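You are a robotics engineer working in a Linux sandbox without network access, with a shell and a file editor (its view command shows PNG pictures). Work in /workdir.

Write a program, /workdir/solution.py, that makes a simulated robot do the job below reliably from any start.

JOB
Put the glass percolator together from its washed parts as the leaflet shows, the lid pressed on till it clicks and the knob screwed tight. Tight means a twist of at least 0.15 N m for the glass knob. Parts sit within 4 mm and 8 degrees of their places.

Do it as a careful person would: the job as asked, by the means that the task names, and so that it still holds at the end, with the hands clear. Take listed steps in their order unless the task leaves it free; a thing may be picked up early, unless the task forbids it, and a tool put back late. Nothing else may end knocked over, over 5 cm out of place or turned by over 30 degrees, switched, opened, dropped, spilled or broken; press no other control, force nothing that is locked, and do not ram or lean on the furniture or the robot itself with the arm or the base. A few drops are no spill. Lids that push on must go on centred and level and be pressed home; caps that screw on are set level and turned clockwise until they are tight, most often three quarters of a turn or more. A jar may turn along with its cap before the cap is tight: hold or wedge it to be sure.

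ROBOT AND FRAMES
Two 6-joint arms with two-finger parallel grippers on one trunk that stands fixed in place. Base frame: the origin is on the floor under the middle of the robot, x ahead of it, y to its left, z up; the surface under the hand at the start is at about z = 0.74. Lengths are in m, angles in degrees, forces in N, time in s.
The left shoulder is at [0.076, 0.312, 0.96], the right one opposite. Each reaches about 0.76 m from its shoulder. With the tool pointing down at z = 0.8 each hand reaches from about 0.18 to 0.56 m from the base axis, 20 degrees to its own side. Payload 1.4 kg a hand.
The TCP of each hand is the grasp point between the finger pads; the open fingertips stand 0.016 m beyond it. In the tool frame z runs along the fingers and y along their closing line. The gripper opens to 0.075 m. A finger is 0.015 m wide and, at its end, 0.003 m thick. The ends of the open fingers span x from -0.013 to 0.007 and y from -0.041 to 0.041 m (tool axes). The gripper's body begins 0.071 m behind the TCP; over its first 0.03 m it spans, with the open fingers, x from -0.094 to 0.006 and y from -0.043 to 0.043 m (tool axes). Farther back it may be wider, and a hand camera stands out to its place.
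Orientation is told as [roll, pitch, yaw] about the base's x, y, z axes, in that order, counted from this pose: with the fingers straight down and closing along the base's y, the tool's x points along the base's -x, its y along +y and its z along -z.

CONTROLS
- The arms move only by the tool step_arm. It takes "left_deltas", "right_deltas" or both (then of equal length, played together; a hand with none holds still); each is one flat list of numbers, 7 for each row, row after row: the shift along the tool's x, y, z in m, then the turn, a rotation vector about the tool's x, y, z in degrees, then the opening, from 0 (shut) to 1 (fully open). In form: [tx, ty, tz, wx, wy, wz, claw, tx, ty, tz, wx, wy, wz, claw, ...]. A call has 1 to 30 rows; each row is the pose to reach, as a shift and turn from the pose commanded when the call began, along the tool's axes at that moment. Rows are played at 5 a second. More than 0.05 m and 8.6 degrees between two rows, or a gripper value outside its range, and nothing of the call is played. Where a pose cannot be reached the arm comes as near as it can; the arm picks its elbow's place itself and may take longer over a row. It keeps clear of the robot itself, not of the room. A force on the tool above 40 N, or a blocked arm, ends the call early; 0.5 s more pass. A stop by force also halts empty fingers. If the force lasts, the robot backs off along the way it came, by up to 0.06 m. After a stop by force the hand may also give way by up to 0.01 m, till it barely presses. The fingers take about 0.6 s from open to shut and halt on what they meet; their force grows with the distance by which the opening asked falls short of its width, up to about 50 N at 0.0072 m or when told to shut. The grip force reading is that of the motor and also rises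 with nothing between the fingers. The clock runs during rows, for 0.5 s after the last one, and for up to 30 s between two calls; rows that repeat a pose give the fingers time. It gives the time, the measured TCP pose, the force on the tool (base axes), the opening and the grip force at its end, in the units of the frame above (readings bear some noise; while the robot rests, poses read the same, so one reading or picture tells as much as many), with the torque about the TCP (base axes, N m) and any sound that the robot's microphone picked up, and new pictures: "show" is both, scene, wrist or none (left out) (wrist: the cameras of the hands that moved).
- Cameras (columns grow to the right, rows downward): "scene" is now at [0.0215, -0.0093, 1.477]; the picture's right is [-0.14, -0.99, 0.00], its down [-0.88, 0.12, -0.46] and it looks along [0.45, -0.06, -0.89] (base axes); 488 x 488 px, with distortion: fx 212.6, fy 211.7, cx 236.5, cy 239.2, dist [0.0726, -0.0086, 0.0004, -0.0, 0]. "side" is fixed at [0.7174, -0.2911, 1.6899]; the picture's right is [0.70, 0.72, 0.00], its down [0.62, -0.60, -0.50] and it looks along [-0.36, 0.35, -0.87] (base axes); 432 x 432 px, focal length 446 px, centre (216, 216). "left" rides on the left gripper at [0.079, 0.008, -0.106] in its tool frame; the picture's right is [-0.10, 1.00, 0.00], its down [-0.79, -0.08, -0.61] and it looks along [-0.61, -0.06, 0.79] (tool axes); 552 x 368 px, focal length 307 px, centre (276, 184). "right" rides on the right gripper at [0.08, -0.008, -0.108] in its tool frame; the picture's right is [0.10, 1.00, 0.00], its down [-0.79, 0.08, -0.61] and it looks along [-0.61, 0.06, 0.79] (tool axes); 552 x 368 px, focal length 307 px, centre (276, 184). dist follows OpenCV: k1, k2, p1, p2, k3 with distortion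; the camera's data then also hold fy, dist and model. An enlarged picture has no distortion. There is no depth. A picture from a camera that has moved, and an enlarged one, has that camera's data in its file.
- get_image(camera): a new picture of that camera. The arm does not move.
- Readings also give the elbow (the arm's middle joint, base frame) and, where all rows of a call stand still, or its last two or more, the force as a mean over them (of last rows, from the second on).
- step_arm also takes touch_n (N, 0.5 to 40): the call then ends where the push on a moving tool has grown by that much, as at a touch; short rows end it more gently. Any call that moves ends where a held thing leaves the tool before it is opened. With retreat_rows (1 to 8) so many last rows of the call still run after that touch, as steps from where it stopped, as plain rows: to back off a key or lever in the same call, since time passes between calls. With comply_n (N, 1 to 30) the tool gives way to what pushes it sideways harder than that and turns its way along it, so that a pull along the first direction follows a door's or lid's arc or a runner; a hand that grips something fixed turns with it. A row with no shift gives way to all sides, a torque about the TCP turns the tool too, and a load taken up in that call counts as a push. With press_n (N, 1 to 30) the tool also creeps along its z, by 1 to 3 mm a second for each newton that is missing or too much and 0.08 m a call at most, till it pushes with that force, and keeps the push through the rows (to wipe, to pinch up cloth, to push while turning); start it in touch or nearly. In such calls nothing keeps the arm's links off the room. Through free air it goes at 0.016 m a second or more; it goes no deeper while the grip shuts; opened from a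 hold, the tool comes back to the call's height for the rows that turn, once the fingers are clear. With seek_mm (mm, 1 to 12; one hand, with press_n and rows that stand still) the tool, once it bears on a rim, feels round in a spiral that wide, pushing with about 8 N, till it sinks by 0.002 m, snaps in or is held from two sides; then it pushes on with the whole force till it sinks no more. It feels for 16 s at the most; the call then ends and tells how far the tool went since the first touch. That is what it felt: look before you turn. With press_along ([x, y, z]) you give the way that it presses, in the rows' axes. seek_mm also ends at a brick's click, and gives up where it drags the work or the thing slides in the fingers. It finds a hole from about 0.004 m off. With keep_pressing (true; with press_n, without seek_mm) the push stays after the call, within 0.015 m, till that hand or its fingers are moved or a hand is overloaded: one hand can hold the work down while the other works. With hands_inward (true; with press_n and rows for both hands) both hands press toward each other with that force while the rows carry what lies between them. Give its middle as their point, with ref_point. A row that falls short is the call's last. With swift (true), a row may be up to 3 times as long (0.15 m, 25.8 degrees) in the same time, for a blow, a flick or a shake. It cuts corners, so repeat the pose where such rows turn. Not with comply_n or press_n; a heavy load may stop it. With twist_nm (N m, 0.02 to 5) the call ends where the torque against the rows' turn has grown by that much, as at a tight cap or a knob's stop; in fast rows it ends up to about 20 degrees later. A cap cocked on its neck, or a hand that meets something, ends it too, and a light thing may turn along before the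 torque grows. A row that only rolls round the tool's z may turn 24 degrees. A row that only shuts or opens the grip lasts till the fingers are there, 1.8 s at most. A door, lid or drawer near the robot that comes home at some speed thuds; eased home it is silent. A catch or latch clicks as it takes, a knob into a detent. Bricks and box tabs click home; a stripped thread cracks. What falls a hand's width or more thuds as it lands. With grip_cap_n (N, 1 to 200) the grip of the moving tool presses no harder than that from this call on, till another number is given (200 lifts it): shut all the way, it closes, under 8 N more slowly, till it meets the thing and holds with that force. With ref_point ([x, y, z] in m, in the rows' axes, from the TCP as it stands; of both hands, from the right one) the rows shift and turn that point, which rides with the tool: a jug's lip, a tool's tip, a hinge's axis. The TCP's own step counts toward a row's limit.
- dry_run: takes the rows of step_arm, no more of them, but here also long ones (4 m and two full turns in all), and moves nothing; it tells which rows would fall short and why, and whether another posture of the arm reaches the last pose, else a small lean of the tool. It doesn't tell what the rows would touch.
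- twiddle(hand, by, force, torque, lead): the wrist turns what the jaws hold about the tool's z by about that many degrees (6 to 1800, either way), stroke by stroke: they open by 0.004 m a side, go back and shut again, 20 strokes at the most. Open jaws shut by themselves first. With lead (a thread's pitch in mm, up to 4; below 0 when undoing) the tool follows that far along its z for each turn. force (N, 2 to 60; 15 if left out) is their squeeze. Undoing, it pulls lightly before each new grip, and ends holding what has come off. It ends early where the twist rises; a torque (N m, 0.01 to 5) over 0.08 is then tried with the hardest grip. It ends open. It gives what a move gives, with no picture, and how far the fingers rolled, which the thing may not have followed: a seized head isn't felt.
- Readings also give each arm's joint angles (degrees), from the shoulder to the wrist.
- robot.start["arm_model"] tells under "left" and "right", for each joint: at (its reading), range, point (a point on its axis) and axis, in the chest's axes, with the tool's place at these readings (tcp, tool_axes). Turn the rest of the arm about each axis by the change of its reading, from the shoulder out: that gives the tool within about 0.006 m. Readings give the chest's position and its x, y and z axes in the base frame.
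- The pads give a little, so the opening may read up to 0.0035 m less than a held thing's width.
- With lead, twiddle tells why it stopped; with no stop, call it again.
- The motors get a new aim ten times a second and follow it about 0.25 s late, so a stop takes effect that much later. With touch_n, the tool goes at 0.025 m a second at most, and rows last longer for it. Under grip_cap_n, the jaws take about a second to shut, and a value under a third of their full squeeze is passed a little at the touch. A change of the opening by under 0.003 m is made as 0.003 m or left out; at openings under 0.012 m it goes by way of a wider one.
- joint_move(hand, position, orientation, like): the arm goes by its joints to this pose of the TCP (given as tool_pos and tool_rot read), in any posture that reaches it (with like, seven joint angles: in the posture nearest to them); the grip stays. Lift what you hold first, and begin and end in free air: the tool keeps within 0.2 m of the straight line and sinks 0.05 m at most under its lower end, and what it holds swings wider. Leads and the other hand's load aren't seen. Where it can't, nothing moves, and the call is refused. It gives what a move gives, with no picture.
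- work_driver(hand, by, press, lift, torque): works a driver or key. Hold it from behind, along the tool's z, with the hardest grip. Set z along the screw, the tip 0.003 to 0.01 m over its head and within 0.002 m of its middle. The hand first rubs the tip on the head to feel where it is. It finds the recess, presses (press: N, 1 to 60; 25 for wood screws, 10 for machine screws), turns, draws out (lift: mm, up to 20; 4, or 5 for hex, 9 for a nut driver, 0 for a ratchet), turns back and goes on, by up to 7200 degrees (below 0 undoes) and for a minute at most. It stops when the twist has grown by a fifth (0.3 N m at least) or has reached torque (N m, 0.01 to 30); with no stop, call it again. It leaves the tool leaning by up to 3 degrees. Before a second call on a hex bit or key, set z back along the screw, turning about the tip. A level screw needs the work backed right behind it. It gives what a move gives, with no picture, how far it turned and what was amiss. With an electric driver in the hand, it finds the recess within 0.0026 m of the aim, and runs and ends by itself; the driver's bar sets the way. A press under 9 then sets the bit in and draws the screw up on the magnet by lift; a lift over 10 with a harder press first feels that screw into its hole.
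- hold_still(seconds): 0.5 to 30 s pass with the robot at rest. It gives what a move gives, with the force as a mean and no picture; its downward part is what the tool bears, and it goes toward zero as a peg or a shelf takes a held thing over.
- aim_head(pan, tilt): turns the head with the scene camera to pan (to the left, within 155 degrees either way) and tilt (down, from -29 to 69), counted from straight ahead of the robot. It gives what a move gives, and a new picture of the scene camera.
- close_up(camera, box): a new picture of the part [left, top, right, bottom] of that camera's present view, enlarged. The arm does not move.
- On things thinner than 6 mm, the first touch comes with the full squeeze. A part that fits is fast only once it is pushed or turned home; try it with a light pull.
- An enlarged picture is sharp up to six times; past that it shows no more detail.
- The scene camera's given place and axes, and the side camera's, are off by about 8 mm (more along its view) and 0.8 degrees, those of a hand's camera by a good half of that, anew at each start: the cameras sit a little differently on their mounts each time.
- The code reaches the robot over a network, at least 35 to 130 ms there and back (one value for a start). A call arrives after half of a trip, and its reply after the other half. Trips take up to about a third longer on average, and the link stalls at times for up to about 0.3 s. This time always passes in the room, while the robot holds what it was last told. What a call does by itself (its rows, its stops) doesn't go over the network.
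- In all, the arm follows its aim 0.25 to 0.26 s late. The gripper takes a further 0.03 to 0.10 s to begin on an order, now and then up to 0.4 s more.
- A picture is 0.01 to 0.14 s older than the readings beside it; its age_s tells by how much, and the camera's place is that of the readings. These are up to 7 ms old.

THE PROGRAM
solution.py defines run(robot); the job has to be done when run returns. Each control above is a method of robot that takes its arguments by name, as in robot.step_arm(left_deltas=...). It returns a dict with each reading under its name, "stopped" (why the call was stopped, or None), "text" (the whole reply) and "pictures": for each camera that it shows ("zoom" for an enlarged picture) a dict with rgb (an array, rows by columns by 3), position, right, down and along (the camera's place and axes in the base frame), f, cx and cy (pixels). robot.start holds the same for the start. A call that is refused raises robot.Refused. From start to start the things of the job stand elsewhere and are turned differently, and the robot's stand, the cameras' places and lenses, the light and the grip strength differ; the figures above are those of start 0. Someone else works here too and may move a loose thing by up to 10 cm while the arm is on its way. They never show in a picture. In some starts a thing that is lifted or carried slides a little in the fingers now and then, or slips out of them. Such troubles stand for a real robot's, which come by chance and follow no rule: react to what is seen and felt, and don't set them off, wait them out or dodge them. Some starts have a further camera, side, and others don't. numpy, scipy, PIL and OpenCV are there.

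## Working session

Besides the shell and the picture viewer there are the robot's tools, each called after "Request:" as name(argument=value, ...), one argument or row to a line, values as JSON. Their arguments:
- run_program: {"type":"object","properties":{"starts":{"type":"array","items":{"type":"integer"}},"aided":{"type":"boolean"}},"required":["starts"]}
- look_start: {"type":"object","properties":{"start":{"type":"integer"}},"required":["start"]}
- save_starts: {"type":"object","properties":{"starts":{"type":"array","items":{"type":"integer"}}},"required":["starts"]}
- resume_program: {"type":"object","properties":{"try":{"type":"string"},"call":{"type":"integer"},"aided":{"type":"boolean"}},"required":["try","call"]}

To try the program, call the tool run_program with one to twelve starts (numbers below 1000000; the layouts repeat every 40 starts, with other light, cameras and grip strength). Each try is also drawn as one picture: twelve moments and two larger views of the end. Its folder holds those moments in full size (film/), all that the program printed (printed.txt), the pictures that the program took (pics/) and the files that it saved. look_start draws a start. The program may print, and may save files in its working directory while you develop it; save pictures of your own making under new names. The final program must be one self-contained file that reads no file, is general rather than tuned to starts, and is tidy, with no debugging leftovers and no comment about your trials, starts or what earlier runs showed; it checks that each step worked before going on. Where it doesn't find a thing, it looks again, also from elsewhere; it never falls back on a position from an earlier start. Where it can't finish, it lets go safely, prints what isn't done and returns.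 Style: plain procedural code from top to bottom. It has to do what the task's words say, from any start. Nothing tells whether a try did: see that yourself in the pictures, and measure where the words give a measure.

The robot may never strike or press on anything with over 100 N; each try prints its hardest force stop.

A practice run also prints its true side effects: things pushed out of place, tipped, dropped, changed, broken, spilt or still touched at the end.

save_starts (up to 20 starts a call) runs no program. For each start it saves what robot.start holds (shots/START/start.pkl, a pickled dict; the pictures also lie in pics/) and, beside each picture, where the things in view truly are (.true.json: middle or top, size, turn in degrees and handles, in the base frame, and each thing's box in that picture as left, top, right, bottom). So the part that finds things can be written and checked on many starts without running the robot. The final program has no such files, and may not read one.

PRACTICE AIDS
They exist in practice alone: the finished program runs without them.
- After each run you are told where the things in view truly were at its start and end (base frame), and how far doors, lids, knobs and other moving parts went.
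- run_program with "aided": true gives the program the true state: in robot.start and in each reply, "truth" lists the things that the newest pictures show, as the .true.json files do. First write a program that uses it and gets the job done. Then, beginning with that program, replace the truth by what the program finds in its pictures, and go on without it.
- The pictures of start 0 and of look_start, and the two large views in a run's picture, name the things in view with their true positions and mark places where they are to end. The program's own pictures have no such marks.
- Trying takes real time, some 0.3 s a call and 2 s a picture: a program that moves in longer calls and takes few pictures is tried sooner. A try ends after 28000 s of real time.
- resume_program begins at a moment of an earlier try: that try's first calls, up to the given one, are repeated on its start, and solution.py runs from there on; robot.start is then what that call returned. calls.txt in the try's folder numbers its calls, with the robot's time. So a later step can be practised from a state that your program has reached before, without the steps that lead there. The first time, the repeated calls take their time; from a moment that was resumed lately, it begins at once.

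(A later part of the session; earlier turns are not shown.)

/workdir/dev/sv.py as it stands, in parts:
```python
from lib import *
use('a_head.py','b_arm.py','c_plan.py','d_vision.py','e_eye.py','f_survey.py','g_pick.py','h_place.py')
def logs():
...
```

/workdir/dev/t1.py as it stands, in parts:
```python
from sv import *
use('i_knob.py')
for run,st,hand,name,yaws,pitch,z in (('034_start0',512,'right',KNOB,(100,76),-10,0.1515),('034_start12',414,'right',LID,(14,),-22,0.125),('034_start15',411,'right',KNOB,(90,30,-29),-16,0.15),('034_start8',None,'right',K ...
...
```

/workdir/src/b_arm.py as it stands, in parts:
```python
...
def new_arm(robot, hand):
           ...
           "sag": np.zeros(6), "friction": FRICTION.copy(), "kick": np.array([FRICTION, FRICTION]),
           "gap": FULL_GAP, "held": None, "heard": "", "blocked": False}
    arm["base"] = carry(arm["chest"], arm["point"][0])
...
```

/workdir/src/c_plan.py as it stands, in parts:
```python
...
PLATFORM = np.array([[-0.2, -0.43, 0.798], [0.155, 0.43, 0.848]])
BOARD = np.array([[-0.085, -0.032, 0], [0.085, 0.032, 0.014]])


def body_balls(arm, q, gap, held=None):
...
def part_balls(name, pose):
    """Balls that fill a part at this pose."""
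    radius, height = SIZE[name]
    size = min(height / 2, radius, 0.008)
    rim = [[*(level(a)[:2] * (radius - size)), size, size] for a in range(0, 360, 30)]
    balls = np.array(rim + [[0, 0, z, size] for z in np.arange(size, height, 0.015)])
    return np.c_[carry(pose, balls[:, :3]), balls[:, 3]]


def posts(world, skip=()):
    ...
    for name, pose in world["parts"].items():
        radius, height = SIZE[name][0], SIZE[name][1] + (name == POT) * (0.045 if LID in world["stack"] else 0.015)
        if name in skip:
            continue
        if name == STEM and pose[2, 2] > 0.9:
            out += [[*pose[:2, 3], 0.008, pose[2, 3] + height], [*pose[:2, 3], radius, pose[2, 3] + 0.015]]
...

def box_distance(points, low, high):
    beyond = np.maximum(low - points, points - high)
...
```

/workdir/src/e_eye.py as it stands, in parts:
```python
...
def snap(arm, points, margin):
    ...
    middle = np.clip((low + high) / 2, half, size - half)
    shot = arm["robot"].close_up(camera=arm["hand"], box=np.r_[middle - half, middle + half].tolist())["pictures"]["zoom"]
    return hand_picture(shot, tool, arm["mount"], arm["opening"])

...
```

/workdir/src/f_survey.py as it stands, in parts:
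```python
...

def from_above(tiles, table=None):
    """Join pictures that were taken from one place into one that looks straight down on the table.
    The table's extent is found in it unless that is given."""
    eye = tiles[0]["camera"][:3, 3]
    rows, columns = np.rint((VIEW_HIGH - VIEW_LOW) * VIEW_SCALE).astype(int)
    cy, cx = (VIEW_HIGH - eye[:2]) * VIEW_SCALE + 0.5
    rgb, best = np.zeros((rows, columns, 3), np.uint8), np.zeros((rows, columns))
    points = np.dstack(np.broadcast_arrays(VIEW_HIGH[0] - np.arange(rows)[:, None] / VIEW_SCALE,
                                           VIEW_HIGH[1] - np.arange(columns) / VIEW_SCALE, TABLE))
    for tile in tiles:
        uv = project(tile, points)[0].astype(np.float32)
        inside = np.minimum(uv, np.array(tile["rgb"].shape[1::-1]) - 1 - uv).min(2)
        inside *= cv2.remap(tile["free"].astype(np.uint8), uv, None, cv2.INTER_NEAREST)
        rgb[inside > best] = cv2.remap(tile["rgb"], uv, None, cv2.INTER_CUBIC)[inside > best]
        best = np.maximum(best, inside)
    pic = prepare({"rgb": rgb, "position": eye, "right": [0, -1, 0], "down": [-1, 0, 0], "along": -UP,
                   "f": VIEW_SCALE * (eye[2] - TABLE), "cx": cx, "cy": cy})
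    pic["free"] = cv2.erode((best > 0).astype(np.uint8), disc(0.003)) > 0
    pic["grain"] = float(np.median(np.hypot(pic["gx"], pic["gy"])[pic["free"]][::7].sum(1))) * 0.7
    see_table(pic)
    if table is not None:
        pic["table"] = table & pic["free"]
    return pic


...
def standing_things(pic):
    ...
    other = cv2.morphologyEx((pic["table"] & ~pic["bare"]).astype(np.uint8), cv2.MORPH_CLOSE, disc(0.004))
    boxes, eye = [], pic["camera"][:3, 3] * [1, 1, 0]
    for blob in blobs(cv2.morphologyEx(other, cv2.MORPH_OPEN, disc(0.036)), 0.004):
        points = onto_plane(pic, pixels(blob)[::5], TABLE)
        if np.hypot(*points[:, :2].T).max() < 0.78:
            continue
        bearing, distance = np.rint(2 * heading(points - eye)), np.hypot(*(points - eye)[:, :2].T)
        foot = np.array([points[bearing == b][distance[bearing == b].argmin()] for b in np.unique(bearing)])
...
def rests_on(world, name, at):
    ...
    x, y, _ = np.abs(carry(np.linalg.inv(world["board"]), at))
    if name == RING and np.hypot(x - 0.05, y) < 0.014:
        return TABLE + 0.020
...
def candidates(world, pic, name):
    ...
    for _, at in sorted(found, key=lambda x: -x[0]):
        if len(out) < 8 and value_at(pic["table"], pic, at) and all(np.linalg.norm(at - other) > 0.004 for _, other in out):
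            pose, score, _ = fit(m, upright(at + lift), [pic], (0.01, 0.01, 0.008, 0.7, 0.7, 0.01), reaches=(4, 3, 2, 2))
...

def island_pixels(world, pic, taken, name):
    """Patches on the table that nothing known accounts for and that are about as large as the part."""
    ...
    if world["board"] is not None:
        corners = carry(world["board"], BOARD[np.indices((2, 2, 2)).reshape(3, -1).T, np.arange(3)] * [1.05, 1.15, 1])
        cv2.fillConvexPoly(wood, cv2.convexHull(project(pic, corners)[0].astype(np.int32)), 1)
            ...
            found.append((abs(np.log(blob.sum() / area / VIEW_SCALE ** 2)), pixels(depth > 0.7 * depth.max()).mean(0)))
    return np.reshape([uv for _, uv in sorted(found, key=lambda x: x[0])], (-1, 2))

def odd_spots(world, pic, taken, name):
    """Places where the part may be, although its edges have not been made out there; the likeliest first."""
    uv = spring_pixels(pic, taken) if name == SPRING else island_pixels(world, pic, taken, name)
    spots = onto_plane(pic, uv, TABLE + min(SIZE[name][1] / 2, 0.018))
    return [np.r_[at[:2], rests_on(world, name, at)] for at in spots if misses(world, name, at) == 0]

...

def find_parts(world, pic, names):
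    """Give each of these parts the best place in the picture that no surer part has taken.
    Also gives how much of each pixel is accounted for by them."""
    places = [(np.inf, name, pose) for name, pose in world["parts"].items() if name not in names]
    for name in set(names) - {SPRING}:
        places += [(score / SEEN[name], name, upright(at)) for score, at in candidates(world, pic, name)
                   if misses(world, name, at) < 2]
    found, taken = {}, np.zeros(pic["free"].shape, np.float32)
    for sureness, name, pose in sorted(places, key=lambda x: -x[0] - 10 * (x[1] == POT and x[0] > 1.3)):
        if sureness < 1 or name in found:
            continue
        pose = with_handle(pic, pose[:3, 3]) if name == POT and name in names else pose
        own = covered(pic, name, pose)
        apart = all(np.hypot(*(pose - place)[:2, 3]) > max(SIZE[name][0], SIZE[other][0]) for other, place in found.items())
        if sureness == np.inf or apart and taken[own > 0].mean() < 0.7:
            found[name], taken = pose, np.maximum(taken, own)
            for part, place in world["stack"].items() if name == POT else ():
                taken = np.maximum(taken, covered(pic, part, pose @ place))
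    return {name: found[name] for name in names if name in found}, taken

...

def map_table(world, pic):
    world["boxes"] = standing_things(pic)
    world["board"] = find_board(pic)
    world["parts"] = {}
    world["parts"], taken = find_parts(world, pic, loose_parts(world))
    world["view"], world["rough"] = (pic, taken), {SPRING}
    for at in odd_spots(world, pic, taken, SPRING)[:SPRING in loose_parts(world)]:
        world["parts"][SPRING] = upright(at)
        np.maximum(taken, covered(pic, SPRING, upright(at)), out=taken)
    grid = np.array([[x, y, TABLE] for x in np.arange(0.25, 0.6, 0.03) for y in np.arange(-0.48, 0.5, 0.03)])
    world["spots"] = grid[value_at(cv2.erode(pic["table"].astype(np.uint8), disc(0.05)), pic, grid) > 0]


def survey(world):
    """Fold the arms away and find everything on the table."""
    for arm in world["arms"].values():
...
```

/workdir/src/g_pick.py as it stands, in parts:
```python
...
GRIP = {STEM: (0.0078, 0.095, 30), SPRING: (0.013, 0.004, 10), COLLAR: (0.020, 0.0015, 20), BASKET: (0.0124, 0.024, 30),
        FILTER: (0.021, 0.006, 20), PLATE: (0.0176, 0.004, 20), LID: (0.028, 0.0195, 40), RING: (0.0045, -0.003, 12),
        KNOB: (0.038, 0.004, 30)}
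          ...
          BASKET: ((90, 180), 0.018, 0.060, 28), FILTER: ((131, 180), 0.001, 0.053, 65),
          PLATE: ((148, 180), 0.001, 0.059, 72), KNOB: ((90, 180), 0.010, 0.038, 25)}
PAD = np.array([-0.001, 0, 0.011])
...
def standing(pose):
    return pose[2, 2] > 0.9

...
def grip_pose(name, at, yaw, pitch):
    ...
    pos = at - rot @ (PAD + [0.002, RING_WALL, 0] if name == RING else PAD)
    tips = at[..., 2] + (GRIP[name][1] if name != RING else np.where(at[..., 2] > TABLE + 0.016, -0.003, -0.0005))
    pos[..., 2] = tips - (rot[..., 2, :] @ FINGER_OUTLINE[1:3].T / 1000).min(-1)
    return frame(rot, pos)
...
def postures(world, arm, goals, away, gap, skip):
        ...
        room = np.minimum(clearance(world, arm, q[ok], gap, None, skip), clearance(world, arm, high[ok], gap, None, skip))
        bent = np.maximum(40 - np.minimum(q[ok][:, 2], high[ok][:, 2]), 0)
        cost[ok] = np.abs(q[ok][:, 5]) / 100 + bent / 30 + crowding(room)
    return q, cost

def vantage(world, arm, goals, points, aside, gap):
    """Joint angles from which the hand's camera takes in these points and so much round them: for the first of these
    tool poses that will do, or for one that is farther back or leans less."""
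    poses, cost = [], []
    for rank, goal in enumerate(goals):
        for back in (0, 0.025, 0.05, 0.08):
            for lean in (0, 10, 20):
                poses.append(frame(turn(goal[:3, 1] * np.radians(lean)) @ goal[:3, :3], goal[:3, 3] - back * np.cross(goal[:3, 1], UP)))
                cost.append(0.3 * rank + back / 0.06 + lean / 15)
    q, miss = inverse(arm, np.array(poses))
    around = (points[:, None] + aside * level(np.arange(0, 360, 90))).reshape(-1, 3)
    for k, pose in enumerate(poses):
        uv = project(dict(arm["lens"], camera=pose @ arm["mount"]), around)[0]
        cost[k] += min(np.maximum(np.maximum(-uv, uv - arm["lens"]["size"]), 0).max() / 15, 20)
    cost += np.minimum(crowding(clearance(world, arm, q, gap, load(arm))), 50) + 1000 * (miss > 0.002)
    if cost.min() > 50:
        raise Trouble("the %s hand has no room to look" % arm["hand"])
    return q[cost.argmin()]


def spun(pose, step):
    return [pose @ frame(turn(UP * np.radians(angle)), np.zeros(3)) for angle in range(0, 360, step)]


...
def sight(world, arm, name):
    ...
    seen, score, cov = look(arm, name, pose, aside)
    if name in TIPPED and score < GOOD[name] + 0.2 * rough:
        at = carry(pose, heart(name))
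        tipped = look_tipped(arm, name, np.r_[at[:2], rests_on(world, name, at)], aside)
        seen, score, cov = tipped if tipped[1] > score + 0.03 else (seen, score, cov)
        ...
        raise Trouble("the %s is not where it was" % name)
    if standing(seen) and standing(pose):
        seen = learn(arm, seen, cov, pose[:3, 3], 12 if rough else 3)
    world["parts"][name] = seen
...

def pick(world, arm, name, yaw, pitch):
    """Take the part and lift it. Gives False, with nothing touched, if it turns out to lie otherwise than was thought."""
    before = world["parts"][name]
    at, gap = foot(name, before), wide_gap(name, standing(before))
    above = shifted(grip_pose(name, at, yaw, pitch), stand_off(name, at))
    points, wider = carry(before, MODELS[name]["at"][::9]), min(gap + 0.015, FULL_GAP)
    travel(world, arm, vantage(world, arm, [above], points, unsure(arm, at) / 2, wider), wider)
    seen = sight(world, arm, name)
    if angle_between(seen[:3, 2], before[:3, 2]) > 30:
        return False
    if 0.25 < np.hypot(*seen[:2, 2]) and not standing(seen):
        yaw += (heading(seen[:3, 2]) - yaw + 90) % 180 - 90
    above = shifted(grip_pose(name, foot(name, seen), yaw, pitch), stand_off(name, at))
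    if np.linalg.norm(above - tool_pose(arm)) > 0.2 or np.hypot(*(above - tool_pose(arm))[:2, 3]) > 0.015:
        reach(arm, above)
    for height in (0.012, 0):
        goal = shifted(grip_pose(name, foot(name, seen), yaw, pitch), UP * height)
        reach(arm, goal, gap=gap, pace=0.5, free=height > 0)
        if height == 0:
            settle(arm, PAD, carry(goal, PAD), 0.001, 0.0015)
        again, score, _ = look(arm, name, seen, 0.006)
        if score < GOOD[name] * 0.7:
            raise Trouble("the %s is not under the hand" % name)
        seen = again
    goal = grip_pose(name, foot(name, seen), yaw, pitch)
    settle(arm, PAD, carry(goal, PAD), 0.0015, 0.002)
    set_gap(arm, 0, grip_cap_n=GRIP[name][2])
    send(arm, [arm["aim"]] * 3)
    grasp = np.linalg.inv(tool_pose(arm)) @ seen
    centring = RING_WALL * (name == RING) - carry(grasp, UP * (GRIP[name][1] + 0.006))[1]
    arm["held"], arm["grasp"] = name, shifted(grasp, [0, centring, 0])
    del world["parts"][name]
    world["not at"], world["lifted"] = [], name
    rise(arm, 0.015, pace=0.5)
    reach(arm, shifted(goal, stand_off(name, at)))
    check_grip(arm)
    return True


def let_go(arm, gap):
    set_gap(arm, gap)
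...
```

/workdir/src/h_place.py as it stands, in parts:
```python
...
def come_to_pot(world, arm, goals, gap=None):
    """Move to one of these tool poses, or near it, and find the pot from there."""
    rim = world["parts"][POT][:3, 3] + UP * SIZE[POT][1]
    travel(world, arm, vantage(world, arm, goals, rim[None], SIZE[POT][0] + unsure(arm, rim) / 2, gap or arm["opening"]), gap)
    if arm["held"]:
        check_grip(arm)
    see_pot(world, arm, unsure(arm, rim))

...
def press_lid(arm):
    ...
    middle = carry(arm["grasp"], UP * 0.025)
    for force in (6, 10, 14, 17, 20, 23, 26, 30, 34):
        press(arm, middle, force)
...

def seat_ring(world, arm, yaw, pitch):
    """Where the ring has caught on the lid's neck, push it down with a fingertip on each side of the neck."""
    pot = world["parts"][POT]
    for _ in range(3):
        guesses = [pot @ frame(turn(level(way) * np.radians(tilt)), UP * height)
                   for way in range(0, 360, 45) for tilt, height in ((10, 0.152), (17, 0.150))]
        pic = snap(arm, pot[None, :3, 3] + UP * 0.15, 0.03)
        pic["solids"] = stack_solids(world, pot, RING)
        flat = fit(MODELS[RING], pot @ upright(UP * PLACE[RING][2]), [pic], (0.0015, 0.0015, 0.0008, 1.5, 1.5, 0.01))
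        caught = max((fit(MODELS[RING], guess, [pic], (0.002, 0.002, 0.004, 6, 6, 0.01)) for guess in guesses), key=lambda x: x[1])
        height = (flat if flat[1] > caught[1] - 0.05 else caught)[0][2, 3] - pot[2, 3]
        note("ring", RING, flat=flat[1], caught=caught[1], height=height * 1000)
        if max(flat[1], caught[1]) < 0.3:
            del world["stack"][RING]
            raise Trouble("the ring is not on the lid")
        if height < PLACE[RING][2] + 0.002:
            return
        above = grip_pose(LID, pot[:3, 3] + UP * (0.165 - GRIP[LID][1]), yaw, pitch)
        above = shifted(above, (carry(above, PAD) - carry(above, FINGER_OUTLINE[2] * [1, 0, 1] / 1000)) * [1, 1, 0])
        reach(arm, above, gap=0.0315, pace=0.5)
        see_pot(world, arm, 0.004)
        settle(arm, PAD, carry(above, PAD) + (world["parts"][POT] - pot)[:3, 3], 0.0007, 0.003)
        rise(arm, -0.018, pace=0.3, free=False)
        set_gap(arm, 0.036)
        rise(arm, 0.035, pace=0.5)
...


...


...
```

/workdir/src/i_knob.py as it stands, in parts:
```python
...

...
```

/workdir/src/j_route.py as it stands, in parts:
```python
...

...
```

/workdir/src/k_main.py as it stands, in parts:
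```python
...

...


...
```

View /workdir/tmp/a.png

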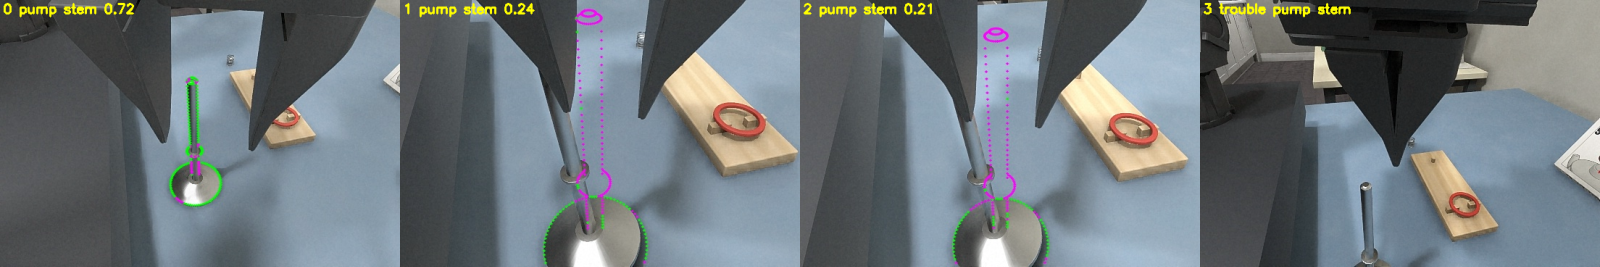

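```bash
cd /workdir; cp -r src src_ctx5; cd dev; cat > e1.py <<'EOF'
from ed import *
# ---- survey
fn('f_survey.py','from_above','''
def from_above(tiles, table=None):
    """Join pictures that were taken from one place into one that looks straight down on the table.
    The table's extent is found in it unless that is given."""
    eye = tiles[0]["camera"][:3, 3]
    size = tuple(np.rint((VIEW_HIGH - VIEW_LOW) * VIEW_SCALE).astype(int)[::-1].tolist())
    cy, cx = (VIEW_HIGH - eye[:2]) * VIEW_SCALE + 0.5
    rays = np.c_[[0, -1 / VIEW_SCALE, 0], [-1 / VIEW_SCALE, 0, 0], np.r_[VIEW_HIGH, TABLE] - eye]
    rgb, best = np.zeros(size[::-1] + (3,), np.uint8), np.zeros(size[::-1], np.float32)
    for tile in tiles:
        warp = np.c_[tile["f"] * np.eye(3, 2), np.r_[tile["centre"], 1]] @ tile["camera"][:3, :3].T @ rays
        depth = cv2.distanceTransform(np.pad(tile["free"][1:-1, 1:-1], 1).astype(np.uint8), cv2.DIST_C, 3)
        inside = cv2.warpPerspective(depth, warp, size, flags=cv2.WARP_INVERSE_MAP)
        rgb[inside > best] = cv2.warpPerspective(tile["rgb"], warp, size, flags=cv2.WARP_INVERSE_MAP | cv2.INTER_CUBIC)[inside > best]
        best = np.maximum(best, inside)
    pic = prepare({"rgb": rgb, "position": eye, "right": [0, -1, 0], "down": [-1, 0, 0], "along": -UP,
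                   "f": VIEW_SCALE * (eye[2] - TABLE), "cx": cx, "cy": cy})
    pic["free"] = cv2.erode((best > 0).astype(np.uint8), disc(0.003)) > 0
    pic["grain"] = float(np.median(np.hypot(pic["gx"][::3, ::3], pic["gy"][::3, ::3])[pic["free"][::3, ::3]].sum(1))) * 0.7
    see_table(pic)
    if table is not None:
        pic["table"] = table & pic["free"]
    return pic
''')
sub('f_survey.py','''        if np.hypot(*points[:, :2].T).max() < 0.78:
            continue
''','''        island = blob.sum() < 0.011 * VIEW_SCALE ** 2 and not (blob & border).any()
        if island or np.hypot(*points[:, :2].T).max() < 0.78:
            continue
''')
sub('f_survey.py','''    boxes, eye = [], pic["camera"][:3, 3] * [1, 1, 0]
''','''    boxes, eye = [], pic["camera"][:3, 3] * [1, 1, 0]
    border = cv2.erode(pic["table"].astype(np.uint8), disc(0.005), borderValue=0) == 0
''')
sub('f_survey.py','''        if len(out) < 8 and value_at(pic["table"], pic, at) and all(''','''        on_table = value_at(pic["table"], pic, np.array([at, at - level(0) * (SIZE[name][0] + 0.015)])).any()
        if len(out) < 8 and on_table and all(''')
fn('f_survey.py','map_table','''
def map_table(world, pic):
    """Note where everything is. A part whose edges are not made out is thought to be at the likeliest odd spot."""
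    world["boxes"] = standing_things(pic)
    world["board"] = find_board(pic)
    world["parts"], taken = find_parts(world, pic, loose_parts(world))
    world["table"], world["rough"] = pic["table"], set()
    for name in sorted(set(loose_parts(world)) - set(world["parts"]), key=list(SIZE).index):
        for at in odd_spots(world, pic, taken, name)[:1]:
            world["parts"][name] = upright(at)
            world["rough"].add(name)
            taken = np.maximum(taken, covered(pic, name, upright(at)))
    grid = np.array([[x, y, TABLE] for x in np.arange(0.25, 0.6, 0.03) for y in np.arange(-0.48, 0.5, 0.03)])
    world["spots"] = grid[value_at(cv2.erode(pic["table"].astype(np.uint8), disc(0.05)), pic, grid) > 0]
''')
fn('f_survey.py','find_parts','''
def find_parts(world, pic, names):
    """Give each of these parts the best place in the picture that no surer part has taken.
    Also gives how much of each pixel is accounted for by them."""
    places = [(score / SEEN[name], name, upright(at)) for name in names if name != SPRING
              for score, at in candidates(world, pic, name) if misses(world, name, at) < 2]
    found, taken = {}, np.zeros(pic["free"].shape, np.float32)
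    for sureness, name, pose in sorted(places, key=lambda x: -x[0] - 10 * (x[1] == POT and x[0] > 1.3)):
        if sureness < 1 or name in found:
            continue
        pose = with_handle(pic, pose[:3, 3]) if name == POT else pose
        own = covered(pic, name, pose)
        apart = all(np.hypot(*(pose - place)[:2, 3]) > max(SIZE[name][0], SIZE[other][0]) for other, place in found.items())
        if apart and taken[own > 0].mean() < 0.7:
            found[name], taken = pose, np.maximum(taken, own)
            for part, place in world["stack"].items() if name == POT else ():
                taken = np.maximum(taken, covered(pic, part, pose @ place))
    return found, taken
''')
sub('f_survey.py','''    return [np.r_[at[:2], rests_on(world, name, at)] for at in spots if misses(world, name, at) == 0]''',
'''    return [np.r_[at[:2], rests_on(world, name, at)] for at in spots if misses(world, name, at) == 0 and at[0] < 0.76]''')
# ---- main
sub('k_main.py','table = world["view"][0]["table"].copy()','table = world["table"].copy()')
fn('k_main.py','search','''
def search(world, name):
    """Find a part that the head camera does not show: it may be hidden, or have fallen into the pot."""
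    if name == world["lifted"] != LID:
        world["lifted"] = None
        if fell_into_place(world, name):
            return
    spots = []
    for pic in hand_views(world):
        if POT in world["parts"]:
            pic["table"] &= cv2.dilate(covered(pic, POT, world["parts"][POT]), disc(0.015)) == 0
        found, taken = find_parts(world, pic, loose_parts(world))
        if name in found:
            spots.insert(0, found[name][:3, 3])
            break
        spots += odd_spots(world, pic, taken, name)[:1]
    if not spots:
        world["not at"] = []
        raise Trouble("the %s is nowhere to be seen" % name)
    world["parts"][name] = found.get(name, upright(spots[0]))
    world["rough"].add(name)
''')
sub('k_main.py','''            spots.insert(0, found[name][:3, 3])
            break
        spots += odd_spots(world, pic, taken, name)[:1]
    if not spots:''','''            spots = [found[name]]
            break
        spots += [upright(at) for at in odd_spots(world, pic, taken, name)[:1]]
    if not spots:''')
sub('k_main.py','found.get(name, upright(spots[0]))','spots[0]')
# ---- hand pictures
fn('d_vision.py','hand_picture','''
def hand_bodies(gap):
    """The corners of the convex bodies that make up the hand, in the tool's frame."""
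    return [np.array(corners) / 1000 for corners in [RAILS] + [f for body in FINGER_BODIES for f in both_fingers(body, gap)]]


def hand_picture(shot, arm):
    """A hand camera's picture, with the hand's own shape and the robot's platform marked as being in the way."""
    pic = prepare(shot, tool_pose(arm) @ arm["mount"])
    bodies = [carry(tool_pose(arm), corners) for corners in hand_bodies(arm["opening"])]
    pic["hulls"] = [ConvexHull(corners).equations for corners in bodies + [carry(arm["drift"], box_corners(PLATFORM))]]
    covered = np.zeros(pic["free"].shape, np.uint8)
    for corners in bodies:
        cv2.fillConvexPoly(covered, cv2.convexHull(np.rint(project(pic, corners)[0]).astype(np.int32)), 1)
    pic["free"] = cv2.dilate(covered, np.ones((7, 7))) == 0
    return pic
''')
sub('e_eye.py','''    shot = arm["robot"].close_up(camera=arm["hand"], box=np.r_[middle - half, middle + half].tolist())["pictures"]["zoom"]
    return hand_picture(shot, tool, arm["mount"], arm["opening"])''','''    reply = arm["robot"].close_up(camera=arm["hand"], box=np.r_[middle - half, middle + half].tolist())
    return hand_picture(reply["pictures"]["zoom"], arm)''')
sub('c_plan.py','''def box_distance(''','''def box_corners(box):
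    return box[np.indices((2, 2, 2)).reshape(3, -1).T, np.arange(3)]


def box_distance(''')
sub('f_survey.py','BOARD[np.indices((2, 2, 2)).reshape(3, -1).T, np.arange(3)]','box_corners(BOARD)')
sub('c_plan.py','''        radius, height = SIZE[name][0], SIZE[name][1] + (name == POT) * (0.045 if LID in world["stack"] else 0.015)
        if name in skip:
            continue
        if name == STEM and''','''        radius, height = SIZE[name]
        if name in skip:
            continue
        if name == POT:
            top = 0.181 if KNOB in world["stack"] else 0.158 if LID in world["stack"] else 0.147
            out += [[*pose[:2, 3], radius, pose[2, 3] + 0.142], [*pose[:2, 3], 0.02, pose[2, 3] + top]]
        elif name == STEM and''')
# ---- picking
fn('g_pick.py','vantage','''
def vantage(world, arm, goals, points, aside, gap):
    """Joint angles from which the hand's camera takes in these points and so much round them, and the hand hides few
    of them: for the first of these tool poses that will do, or for one that is farther back or leans less."""
    poses, cost = [], []
    for rank, goal in enumerate(goals):
        for back in (0, 0.025, 0.05, 0.08):
            for lean in (0, 10, 20):
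                poses.append(frame(turn(goal[:3, 1] * np.radians(lean)) @ goal[:3, :3], goal[:3, 3] - back * np.cross(goal[:3, 1], UP)))
                cost.append(0.3 * rank + back / 0.06 + lean / 15)
    q, miss = inverse(arm, np.array(poses))
    around = (points[:, None] + aside * level(np.arange(0, 360, 90))).reshape(-1, 3)
    own = [carry(arm["grasp"], MODELS[arm["held"]]["at"])] if arm["held"] else []
    hulls = [ConvexHull(corners).equations for corners in hand_bodies(gap) + own]
    for k, pose in enumerate(poses):
        uv = project(dict(arm["lens"], camera=pose @ arm["mount"]), around)[0]
        hidden = np.any([behind_hull(planes, carry(np.linalg.inv(pose), points), arm["mount"][:3, 3]) for planes in hulls], 0)
        cost[k] += min(np.maximum(np.maximum(-uv, uv - arm["lens"]["size"]), 0).max() / 15, 20) + 12 * hidden.mean() ** 2
    cost += np.minimum(crowding(clearance(world, arm, q, gap, load(arm))), 50) + 1000 * (miss > 0.002)
    if cost.min() > 50:
        raise Trouble("the %s hand has no room to look" % arm["hand"])
    return q[cost.argmin()]
''')
sub('h_place.py','''    rim = world["parts"][POT][:3, 3] + UP * SIZE[POT][1]
    travel(world, arm, vantage(world, arm, goals, rim[None], SIZE[POT][0] + unsure(arm, rim) / 2, gap or arm["opening"]), gap)
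    if arm["held"]:
        check_grip(arm)
    see_pot(world, arm, unsure(arm, rim))''','''    top = world["parts"][POT][:3, 3] + UP * SIZE[POT][1]
    rim = top + SIZE[POT][0] * level(np.arange(0, 360, 15))
    travel(world, arm, vantage(world, arm, goals, rim, unsure(arm, top) / 2, gap or arm["opening"]), gap)
    if arm["held"]:
        check_grip(arm)
    see_pot(world, arm, unsure(arm, top))''')
sub('g_pick.py','''        bent = np.maximum(40 - np.minimum(q[ok][:, 2], high[ok][:, 2]), 0)
        cost[ok] = np.abs(q[ok][:, 5]) / 100 + bent / 30 + crowding(room)''','''        straight = np.maximum(45 - np.minimum(q[ok][:, 2], high[ok][:, 2]), 0)
        cost[ok] = np.abs(q[ok][:, 5]) / 100 + (straight / 12) ** 2 + crowding(room)''')
sub('j_route.py','if min(move[0] for move in moves) > 3.5:','if min(move[0] for move in moves) > 2.5:')
sub('g_pick.py','RING: (0.0045, -0.003, 12),','RING: (0.0045, -0.005, 12),')
sub('g_pick.py','''PLATE: ((148, 180), 0.001, 0.059, 72), KNOB: ((90, 180), 0.010, 0.038, 25)}''','''PLATE: ((148, 180), 0.001, 0.059, 72), RING: ((24,), 0, 0.0045, 90), KNOB: ((90, 180), 0.010, 0.038, 25)}''')
sub('g_pick.py','return pose[2, 2] > 0.9','return pose[2, 2] > 0.8')
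fn('g_pick.py','foot','''
def foot(name, pose, yaw=0.0):
    """The point that a grip of the part is reckoned from: the middle of its underside, if it stands."""
    ground = pose[2, 3] + lowest(name, pose[:3, :3])
    if name == RING:
        # On its blocks the ring has room beneath it. It is gripped a little inside of its wall's middle,
        # so that it can only tip toward the far side.
        wall = pose[2, 3] - RING_WALL * level(yaw - 90) @ pose[:3, 2]
        ground = -np.inf if ground > TABLE + 0.016 else ground - 0.0005
        return np.r_[(pose[:3, 3] + 0.001 * level(yaw + 90))[:2], max(wall, ground - GRIP[name][1])]
    if standing(pose) or name not in TIPPED:
        return pose[:3, 3]
    at = carry(pose, UP * TIPPED[name][1])
    return np.r_[at[:2], max(at[2] - 0.007, ground + 0.0015) - GRIP[name][1]]
''')
sub('g_pick.py','''    tips = at[..., 2] + (GRIP[name][1] if name != RING else np.where(at[..., 2] > TABLE + 0.016, -0.003, -0.0005))
    pos[..., 2] = tips - (''','''    pos[..., 2] = at[..., 2] + GRIP[name][1] - (''')
sub('g_pick.py','''    if standing(seen) and standing(pose):
        seen = learn''','''    if min(seen[2, 2], pose[2, 2]) > 0.98:
        seen = learn''')
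sub('g_pick.py','''    if name in TIPPED and score < GOOD[name] + 0.2 * rough:
        at = carry(pose, heart(name))
        tipped = look_tipped(arm, name, np.r_[at[:2], rests_on(world, name, at)], aside)''','''    if name in TIPPED and score < GOOD[name] + 0.2 * rough:
        at = carry(pose, heart(name))
        tipped = look_tipped(arm, name, np.r_[at[:2], rests_on(world, None, at)], aside)''')
fn('g_pick.py','pick','''
def pick(world, arm, name, yaw, pitch):
    """Take the part and lift it. Gives False, with nothing touched, if it turns out to lie otherwise than was thought."""
    before = world["parts"][name]
    at, gap = foot(name, before, yaw), wide_gap(name, standing(before))
    above = shifted(grip_pose(name, at, yaw, pitch), stand_off(name, at))
    points, wider = carry(before, MODELS[name]["at"][::9]), min(gap + 0.015, FULL_GAP)
    world["failed"].append((arm["hand"], yaw, pitch))
    travel(world, arm, vantage(world, arm, [above], points, unsure(arm, at) / 2, wider), wider)
    seen = sight(world, arm, name)
    if standing(seen) != standing(before) or not standing(seen) and angle_between(seen[:3, 2], before[:3, 2]) > 30:
        world["failed"].pop()
        return False
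    if 0.25 < np.hypot(*seen[:2, 2]) and not standing(seen):
        yaw += (heading(seen[:3, 2]) - yaw + 90) % 180 - 90
    goal = grip_pose(name, foot(name, seen, yaw), yaw, pitch)
    above = shifted(goal, stand_off(name, at))
    if np.linalg.norm(above - tool_pose(arm)) > 0.2 or np.hypot(*(above - tool_pose(arm))[:2, 3]) > 0.015:
        reach(arm, above)
    over = max(SIZE[name][1] - GRIP[name][1] + 0.005, 0.012) if standing(seen) else 0.02
    for height in (over, 0.012, 0)[over < 0.02:]:
        goal = shifted(grip_pose(name, foot(name, seen, yaw), yaw, pitch), UP * max(height, over * (0 < height and over < 0.02)))
        reach(arm, goal, gap=gap, pace=0.5, free=height > 0)
        if height == 0:
            settle(arm, PAD, carry(goal, PAD), 0.001, 0.003)
        again, score, _ = look(arm, name, seen, 0.006)
        if score < GOOD[name]:
            again, score, _ = max((again, score, _), look(arm, name, seen, 0.015), key=lambda x: x[1])
        if score < GOOD[name] * 0.85:
            raise Trouble("the %s is not under the hand" % name)
        seen = again
    goal = grip_pose(name, foot(name, seen, yaw), yaw, pitch)
    settle(arm, PAD, carry(goal, PAD), 0.001 if name == RING else 0.0015, 0.0015)
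    set_gap(arm, 0, grip_cap_n=GRIP[name][2])
    send(arm, [arm["aim"]] * 3)
    grasp = np.linalg.inv(tool_pose(arm)) @ seen
    centring = RING_WALL * (name == RING) - carry(grasp, UP * (GRIP[name][1] + 0.006))[1]
    arm["held"], arm["grasp"] = name, shifted(grasp, [0, centring, 0])
    del world["parts"][name]
    world["not at"] = []
    rise(arm, 0.015, pace=0.5)
    reach(arm, shifted(goal, stand_off(name, at)))
    check_grip(arm)
    world["failed"] = []
    return True
''')
sub('g_pick.py','''    over = max(SIZE[name][1] - GRIP[name][1] + 0.005, 0.012) if standing(seen) else 0.02
    for height in (over, 0.012, 0)[over < 0.02:]:
        goal = shifted(grip_pose(name, foot(name, seen, yaw), yaw, pitch), UP * max(height, over * (0 < height and over < 0.02)))
''','''    for height in (SIZE[name][1] - GRIP[name][1] + 0.005 if standing(seen) else 0.02, 0):
        goal = shifted(grip_pose(name, foot(name, seen, yaw), yaw, pitch), UP * height)
''')
sub('h_place.py','''def place(world, arm, name):
    pitch = held_pitch(arm)
''','''def place(world, arm, name):
    world["lifted"], pitch = name, held_pitch(arm)
''')
sub('j_route.py','''    if name == RING and at[0, 2] > TABLE + 0.015:
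        cost += 6 * np.cos(np.radians(yaws[:, None] - heading(world["board"][:3, 0]))) ** 4
''','''    if name == RING and world["board"] is not None:
        x, y, _ = np.moveaxis(np.abs(carry(np.linalg.inv(world["board"]), goals[..., :3, 3])), -1, 0)
        cost += 6 * np.maximum(1 - (np.hypot(x - BLOCKS, np.maximum(y - 0.028, 0)) / RING_WALL) ** 2, 0) ** 2
    for hand, yaw, pitch in world["failed"]:
        cost += (hand == arm["hand"]) * 1.5 * np.exp(-((yaws[:, None] - yaw) / 20) ** 2 - ((pitches[:, None] - pitch) / 20) ** 2)
''')
sub('j_route.py','goals[..., :3, 3])), -1, 0)','carry(goals, PAD[None])[..., 0, :])), -1, 0)')
sub('c_plan.py','''BOARD = np.array([[-0.085, -0.032, 0], [0.085, 0.032, 0.014]])
''','''BOARD = np.array([[-0.085, -0.032, 0], [0.085, 0.032, 0.014]])
BLOCKS = 0.05
''')
sub('f_survey.py','np.hypot(x - 0.05, y)','np.hypot(x - BLOCKS, y)')
# ---- placing
sub('h_place.py','''    if name == STEM:
        # The stem's foot has room in the pot, and hides the rim less once it is in there.
        settle(arm, arm["grasp"][:3, 3], above[0], 0.002, 0.01)
        entry = 0.03
''','''    if name in (STEM, LID):
        # These have room at first: the stem's foot in the pot, and the lid's neck round the stem.
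        settle(arm, arm["grasp"][:3, 3], above[0], 0.002, 0.01)
        entry = 0.03 if name == STEM else SIZE[POT][1]
''')
sub('h_place.py','for force in (6, 10, 14, 17, 20, 23, 26, 30, 34):','for force in (6, 10, 14, 17, 20, 23, 26, 29):')
fn('h_place.py','seat_ring','''
def seat_ring(world, arm, yaw, pitch):
    """Where the ring has caught on the lid's neck, push its high side down with the fingertips."""
    tip = FINGER_OUTLINE[2] * [1, 0, 1] / 1000
    for depth in (0.005, 0.007, 0.009, 0.011, None):
        pot = world["parts"][POT]
        pic = snap(arm, pot[None, :3, 3] + UP * 0.15, 0.03)
        pic["solids"] = stack_solids(world, pot, RING)
        guesses = [pot @ frame(turn(level(way) * np.radians(tilt)), UP * height)
                   for way in range(0, 360, 30) for tilt, height in ((10, 0.153), (20, 0.150))]
        flat = fit(MODELS[RING], pot @ upright(UP * PLACE[RING][2]), [pic], (0.0015, 0.0015, 0.0008, 1.5, 1.5, 0.01))
        caught = max([fit(MODELS[RING], guess, [pic], (0.002, 0.002, 0.004, 6, 6, 0.01)) for guess in guesses]
                     + [locate(MODELS[RING], guesses, pic, 0.005, 0, 8)], key=lambda x: x[1])
        ring = (flat if flat[1] > caught[1] - 0.05 else caught)[0]
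        note("ring", RING, flat=flat[1], caught=caught[1], height=(ring - pot)[2, 3] * 1000, tilt_=np.degrees(ring[:2, 2]))
        if max(flat[1], caught[1]) < 0.3:
            del world["stack"][RING]
            raise Trouble("the ring is not on the lid")
        if (ring - pot)[2, 3] < PLACE[RING][2] + 0.002:
            return
        if depth is None:
            raise Trouble("the ring does not go down")
        out = -unit(ring[:3, 2] * [1, 1, 0])
        high = ring[:3, 3] + RING_WALL * unit(out - ring[:3, 2] * (out @ ring[:3, 2])) + ring[:3, 2] * SIZE[RING][1]
        start = np.r_[high[:2], max(high[2], pot[2, 3] + PLACE[KNOB][0]) + 0.005]
        end = np.r_[(pot[:3, 3] + 0.019 * out)[:2], high[2] - depth]
        rot = attitude(yaw, pitch)
        reach(arm, frame(rot, start - rot @ tip), gap=0.002, pace=0.5)
        settle(arm, tip, start, 0.0008, 0.002)
        reach(arm, frame(rot, end - rot @ tip), pace=0.3, free=False)
        reach(arm, frame(rot, pot[:3, 3] + UP * 0.19 - rot @ tip), gap=0.05, pace=0.5)
        see_pot(world, arm, 0.005)
''')
sub('h_place.py','''        reach(arm, frame(rot, pot[:3, 3] + UP * 0.19 - rot @ tip), gap=0.05, pace=0.5)
''','''        rise(arm, 0.02, pace=0.5)
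        reach(arm, frame(rot, pot[:3, 3] + UP * 0.19 - rot @ tip), gap=0.05)
''')
sub('i_knob.py','LIGHT_PRESS, HARD_PRESS = 16, 33','LIGHT_PRESS, HARD_PRESS = 16, 27')
sub('i_knob.py','''    idle, stiff, tight = world.setdefault("idle", {}).setdefault(arm["hand"], []), [], False
''','''    idle, stiff, tight = arm["idle"], arm["stiff"], False
''')
sub('b_arm.py','''"heard": "", "blocked": False}''','''"heard": "", "blocked": False, "idle": [], "stiff": []}''')
# dev
sub('x_dev.py',"'not at':[],","'not at':[],'failed':[],")
sub('x_dev.py','PICS=[];','''class Jpg(list):
    def append(s,x): list.append(s,(x[0],cv2.imencode('.jpg',x[1][...,::1])[1]))
PICS=Jpg();''')
sub('x_dev.py',"pickle.dump([(t,cv2.imencode('.jpg',i)[1]) for t,i in PICS],open('pics.pkl','wb'))","pickle.dump(list(PICS),open('pics.pkl','wb')); log('peak MB',__import__('resource').getrusage(0).ru_maxrss//1024)")
sub('x_dev.py',"dict(w,view=None)","w")
sub('x_dev.py',"    for a in w['arms'].values(): a['robot']=robot; a.setdefault('heard','')","    w.setdefault('failed',[])\n    for a in w['arms'].values(): a['robot']=robot; a.setdefault('idle',[]); a.setdefault('stiff',[])")
EOF
python3 e1.py && cd .. && dev/b.sh x_dev.py y_t.py && grep -n "PLACE = \|RING: (0.160" -A1 src/h_place.py | head; cat dev/lib.py | head -30
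```

```text
6:PLACE = {STEM: (0.132, 0.005, 0.004), SPRING: (0.146, 0.075, 0.062), COLLAR: (0.146, 0.083, 0.080),
7-         BASKET: (0.146, 0.092, 0.089), FILTER: (0.146, 0.098, 0.091), PLATE: (0.146, 0.127, 0.125),
8:         LID: (0.146, 0.127, 0.125), RING: (0.160, 0.158, 0.143), KNOB: (0.157, 0.1525, 0.147)}
9-HOVER = 0.007
import sys,pickle,glob,types,time,json,os,re
sys.path.insert(0,'/workdir/dev')
from plot import *
def use(*files):
    g=sys._getframe(1).f_globals
    for f in files: exec(compile(open('/workdir/src/'+f).read(),f,'exec'),g)
np.set_printoptions(precision=2,suppress=True,linewidth=220)
```

```bash
cd /workdir/dev; cat > e1.py <<'EOF'
from ed import *
sub('h_place.py','RING: (0.160, 0.158, 0.143)','RING: (0.163, 0.161, 0.143)')
sub('h_place.py','''        entry = 0.03 if name == STEM else SIZE[POT][1]
''','''        entry = 0.03 if name == STEM else SIZE[POT][1]
    if name == RING:
        # The finger inside the ring comes down on the lid's neck.
        loose = PLACE[KNOB][0] + (tool_pose(arm) @ arm["grasp"])[2, 3] - carry(tool_pose(arm), FINGER_OUTLINE / 1000)[:, 2].min()
        entry = loose + 0.001
''')
EOF
python3 e1.py; cat > o7.py <<'EOF'
from sv import *
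def load_tiles(f):
    d=pickle.load(open(f,'rb')); return [t if "camera" in t else prepare(t) for t in d[0]],d[1]
def survey_of(f,upto=0):
    tiles,TR=load_tiles(f); w={'arms':{},'stack':{n:upright(UP*PLACE[n][2]) for n in ORDER[:upto]},'not at':[],'margin':0.016}; map_table(w,from_above(tiles)); return w,TR
if __name__=='__main__':
  os.system('rm -f /workdir/tmp/w*.pkl')
  for s in list(logs())[:6]+[('030_start12/again7',2),('034_start3/again2',6),('034_start12/again8',7),('034_start22/again5',7),('034_start0/tiles',0)]:
    t=time.time()
    w,TR=world_of(s) if isinstance(s,int) else survey_of('/workdir/runs/%s.pkl'%s[0],s[1])
    print(s,'%.1fs'%(time.time()-t),'missing',[n for n in loose_parts(w) if n not in w['parts']],'rough',w['rough'],'boxes',len(w['boxes']),{n.split()[1]:(1000*(p-tpose(TR,n))[:2,3]).round().astype(int).tolist() for n,p in w['parts'].items()},flush=True)
  print(__import__('resource').getrusage(0).ru_maxrss//1024)
EOF
python3 o7.py
```

```text
4 5.8s missing [] rough {'basket spring'} boxes 2 {'pot': [5, 0], 'stem': [9, 3], 'lid': [8, -1], 'basket': [4, -1], 'ring': [6, 2], 'knob': [3, 0], 'collar': [11, 1], 'filter': [7, -3], 'plate': [9, 1], 'spring': [15, 6]}
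1 6.1s missing [] rough {'basket spring'} boxes 2 {'pot': [-72, -35], 'lid': [-3, -1], 'knob': [-3, -1], 'stem': [-4, -1], 'ring': [-3, -1], 'basket': [-3, -1], 'filter': [-3, 0], 'collar': [-3, -1], 'plate': [-3, -1], 'spring': [2, 5]}
14 6.0s missing [] rough {'basket spring'} boxes 2 {'pot': [10, 3], 'lid': [12, -5], 'knob': [13, -8], 'ring': [5, 2], 'filter': [14, -1], 'stem': [5, 1], 'collar': [1, 3], 'basket': [9, -1], 'plate': [8, 2], 'spring': [9, 8]}
18 6.0s missing [] rough {'basket spring'} boxes 2 {'pot': [-1, -3], 'lid': [1, -7], 'stem': [3, -5], 'filter': [-2, -10], 'basket': [4, -9], 'ring': [3, -1], 'collar': [6, -3], 'knob': [2, -10], 'plate': [7, -5], 'spring': [-1, -4]}
5 5.9s missing [] rough {'basket spring'} boxes 2 {'pot': [-11, -7], 'knob': [-13, -7], 'lid': [-14, -7], 'stem': [-12, -8], 'basket': [-13, -7], 'filter': [-13, -7], 'collar': [-12, -6], 'ring': [-12, -7], 'plate': [-12, -7], 'spring': [-6, -3]}
7 5.5s missing [] rough {'basket spring'} boxes 2 {'pot': [-6, 0], 'lid': [-10, -1], 'knob': [-10, -3], 'stem': [-6, 1], 'filter': [-12, -3], 'basket': [-6, -3], 'ring': [-4, -1], 'collar': [-2, -4], 'plate': [7, -92], 'spring': [2, 2]}
('030_start12/again7', 2) 4.6s missing [] rough {'brass collar'} boxes 2 {'pot': [9, 9], 'lid': [12, 6], 'ring': [8, 6], 'filter': [12, 7], 'basket': [11, 8], 'plate': [9, 7], 'knob': [13, 7], 'collar': [12, 9]}
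('034_start3/again2', 6) 3.5s missing [] rough set() boxes 2 {'pot': [8, 13], 'lid': [8, 8], 'knob': [10, 9], 'ring': [17, 17]}
('034_start12/again8', 7) 2.8s missing [] rough {'sealing ring'} boxes 2 {'pot': [10, 9], 'knob': [13, 7], 'ring': [4, 21]}
('034_start22/again5', 7) 2.9s missing ['sealing ring'] rough set() boxes 2 {'pot': [0, -5], 'knob': [-3, -4]}
('034_start0/tiles', 0) 5.4s missing ['brass collar'] rough {'basket spring'} boxes 2 {'pot': [17, -8], 'lid': [16, -6], 'stem': [20, -8], 'ring': [21, -8], 'knob': [14, -5], 'filter': [16, -8], 'basket': [18, -9], 'plate': [24, -8], 'spring': [23, -7]}
379
```

```bash
cd /workdir/dev; cat > e1.py <<'EOF'
from ed import *
sub('f_survey.py','''def island_pixels(''','''def ring_pixels(pic, taken):
    """The ring is the only red thing on the table."""
    red = (pic["lab"][..., 2] > 0.2 * pic["lab"][..., 0] + 2) & ~pic["bare"] & pic["table"] & (taken == 0)
    patches = [pixels(blob) for blob in blobs(cv2.morphologyEx(red.astype(np.uint8), cv2.MORPH_CLOSE, disc(0.005)), 0.0001)]
    return [(uv.min(0) + uv.max(0)) / 2 for uv in patches if np.ptp(uv, axis=0).max() < 0.055 * VIEW_SCALE]


def island_pixels(''')
sub('f_survey.py','''    return np.reshape([uv for _, uv in sorted(found, key=lambda x: x[0])], (-1, 2))''','''    return [uv for _, uv in sorted(found, key=lambda x: x[0])]''')
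sub('f_survey.py','''    uv = spring_pixels(pic, taken) if name == SPRING else island_pixels(world, pic, taken, name)
    spots = onto_plane(pic, uv, TABLE + min(SIZE[name][1] / 2, 0.018))''','''    uv = {SPRING: spring_pixels, RING: ring_pixels}[name](pic, taken) if name in (SPRING, RING) else island_pixels(world, pic, taken, name)
    spots = onto_plane(pic, np.reshape(uv, (-1, 2)), TABLE + (0.012 if name == RING else min(SIZE[name][1] / 2, 0.018)))''')
EOF
python3 e1.py; cat > t1.py <<'EOF'
from o7 import *
for s in list(logs())+['034_start12/again8','034_start22/again5']:
    tiles,TR=get(s) if isinstance(s,int) else load_tiles('/workdir/runs/%s.pkl'%s)
    pic=from_above([t if "camera" in t else prepare(t) for t in tiles]); standing_things(pic)
    print(s,pic['rgb'][pic['bare']].mean(0).round(),[(1000*(onto_plane(pic,uv,TABLE+0.02)-tpose(TR,RING)[:3,3]))[:2].round() for uv in ring_pixels(pic,np.zeros(pic['free'].shape))])
EOF
python3 t1.py; cd ..; dev/b.sh x_dev.py y_t.py
```

```text
4 [135. 152. 155.] [array([6., 3.])]
1 [128. 144. 152.] [array([-3., -0.])]
14 [116. 139. 159.] [array([6., 3.])]
18 [117. 134. 143.] [array([ 4., -0.])]
5 [109. 122. 131.] [array([-11.,  -7.])]
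7 [103. 115. 120.] [array([-3., -1.])]
9 [108. 124. 140.] [array([ -5., -14.])]
0 [110. 128. 144.] [array([22., -8.])]
10 [114. 132. 144.] [array([13., -5.])]
11 [122. 145. 160.] [array([-3.,  3.])]
15 [126. 148. 166.] [array([ 8., -2.])]
20 [135. 140. 145.] [array([ 2., -9.])]
22 [124. 138. 148.] [array([ 7., -3.])]
23 [120. 142. 157.] [array([12., -3.])]
26 [104. 127. 140.] [array([-10.,  -2.])]
12 [112. 131. 141.] [array([9., 6.])]
3 [137. 153. 163.] [array([17., 18.])]
8 [102. 120. 134.] [array([-0., 13.])]
034_start12/again8 [113. 132. 142.] [array([9., 8.])]
034_start22/again5 [125. 139. 149.] [array([ 7., -3.])]
```

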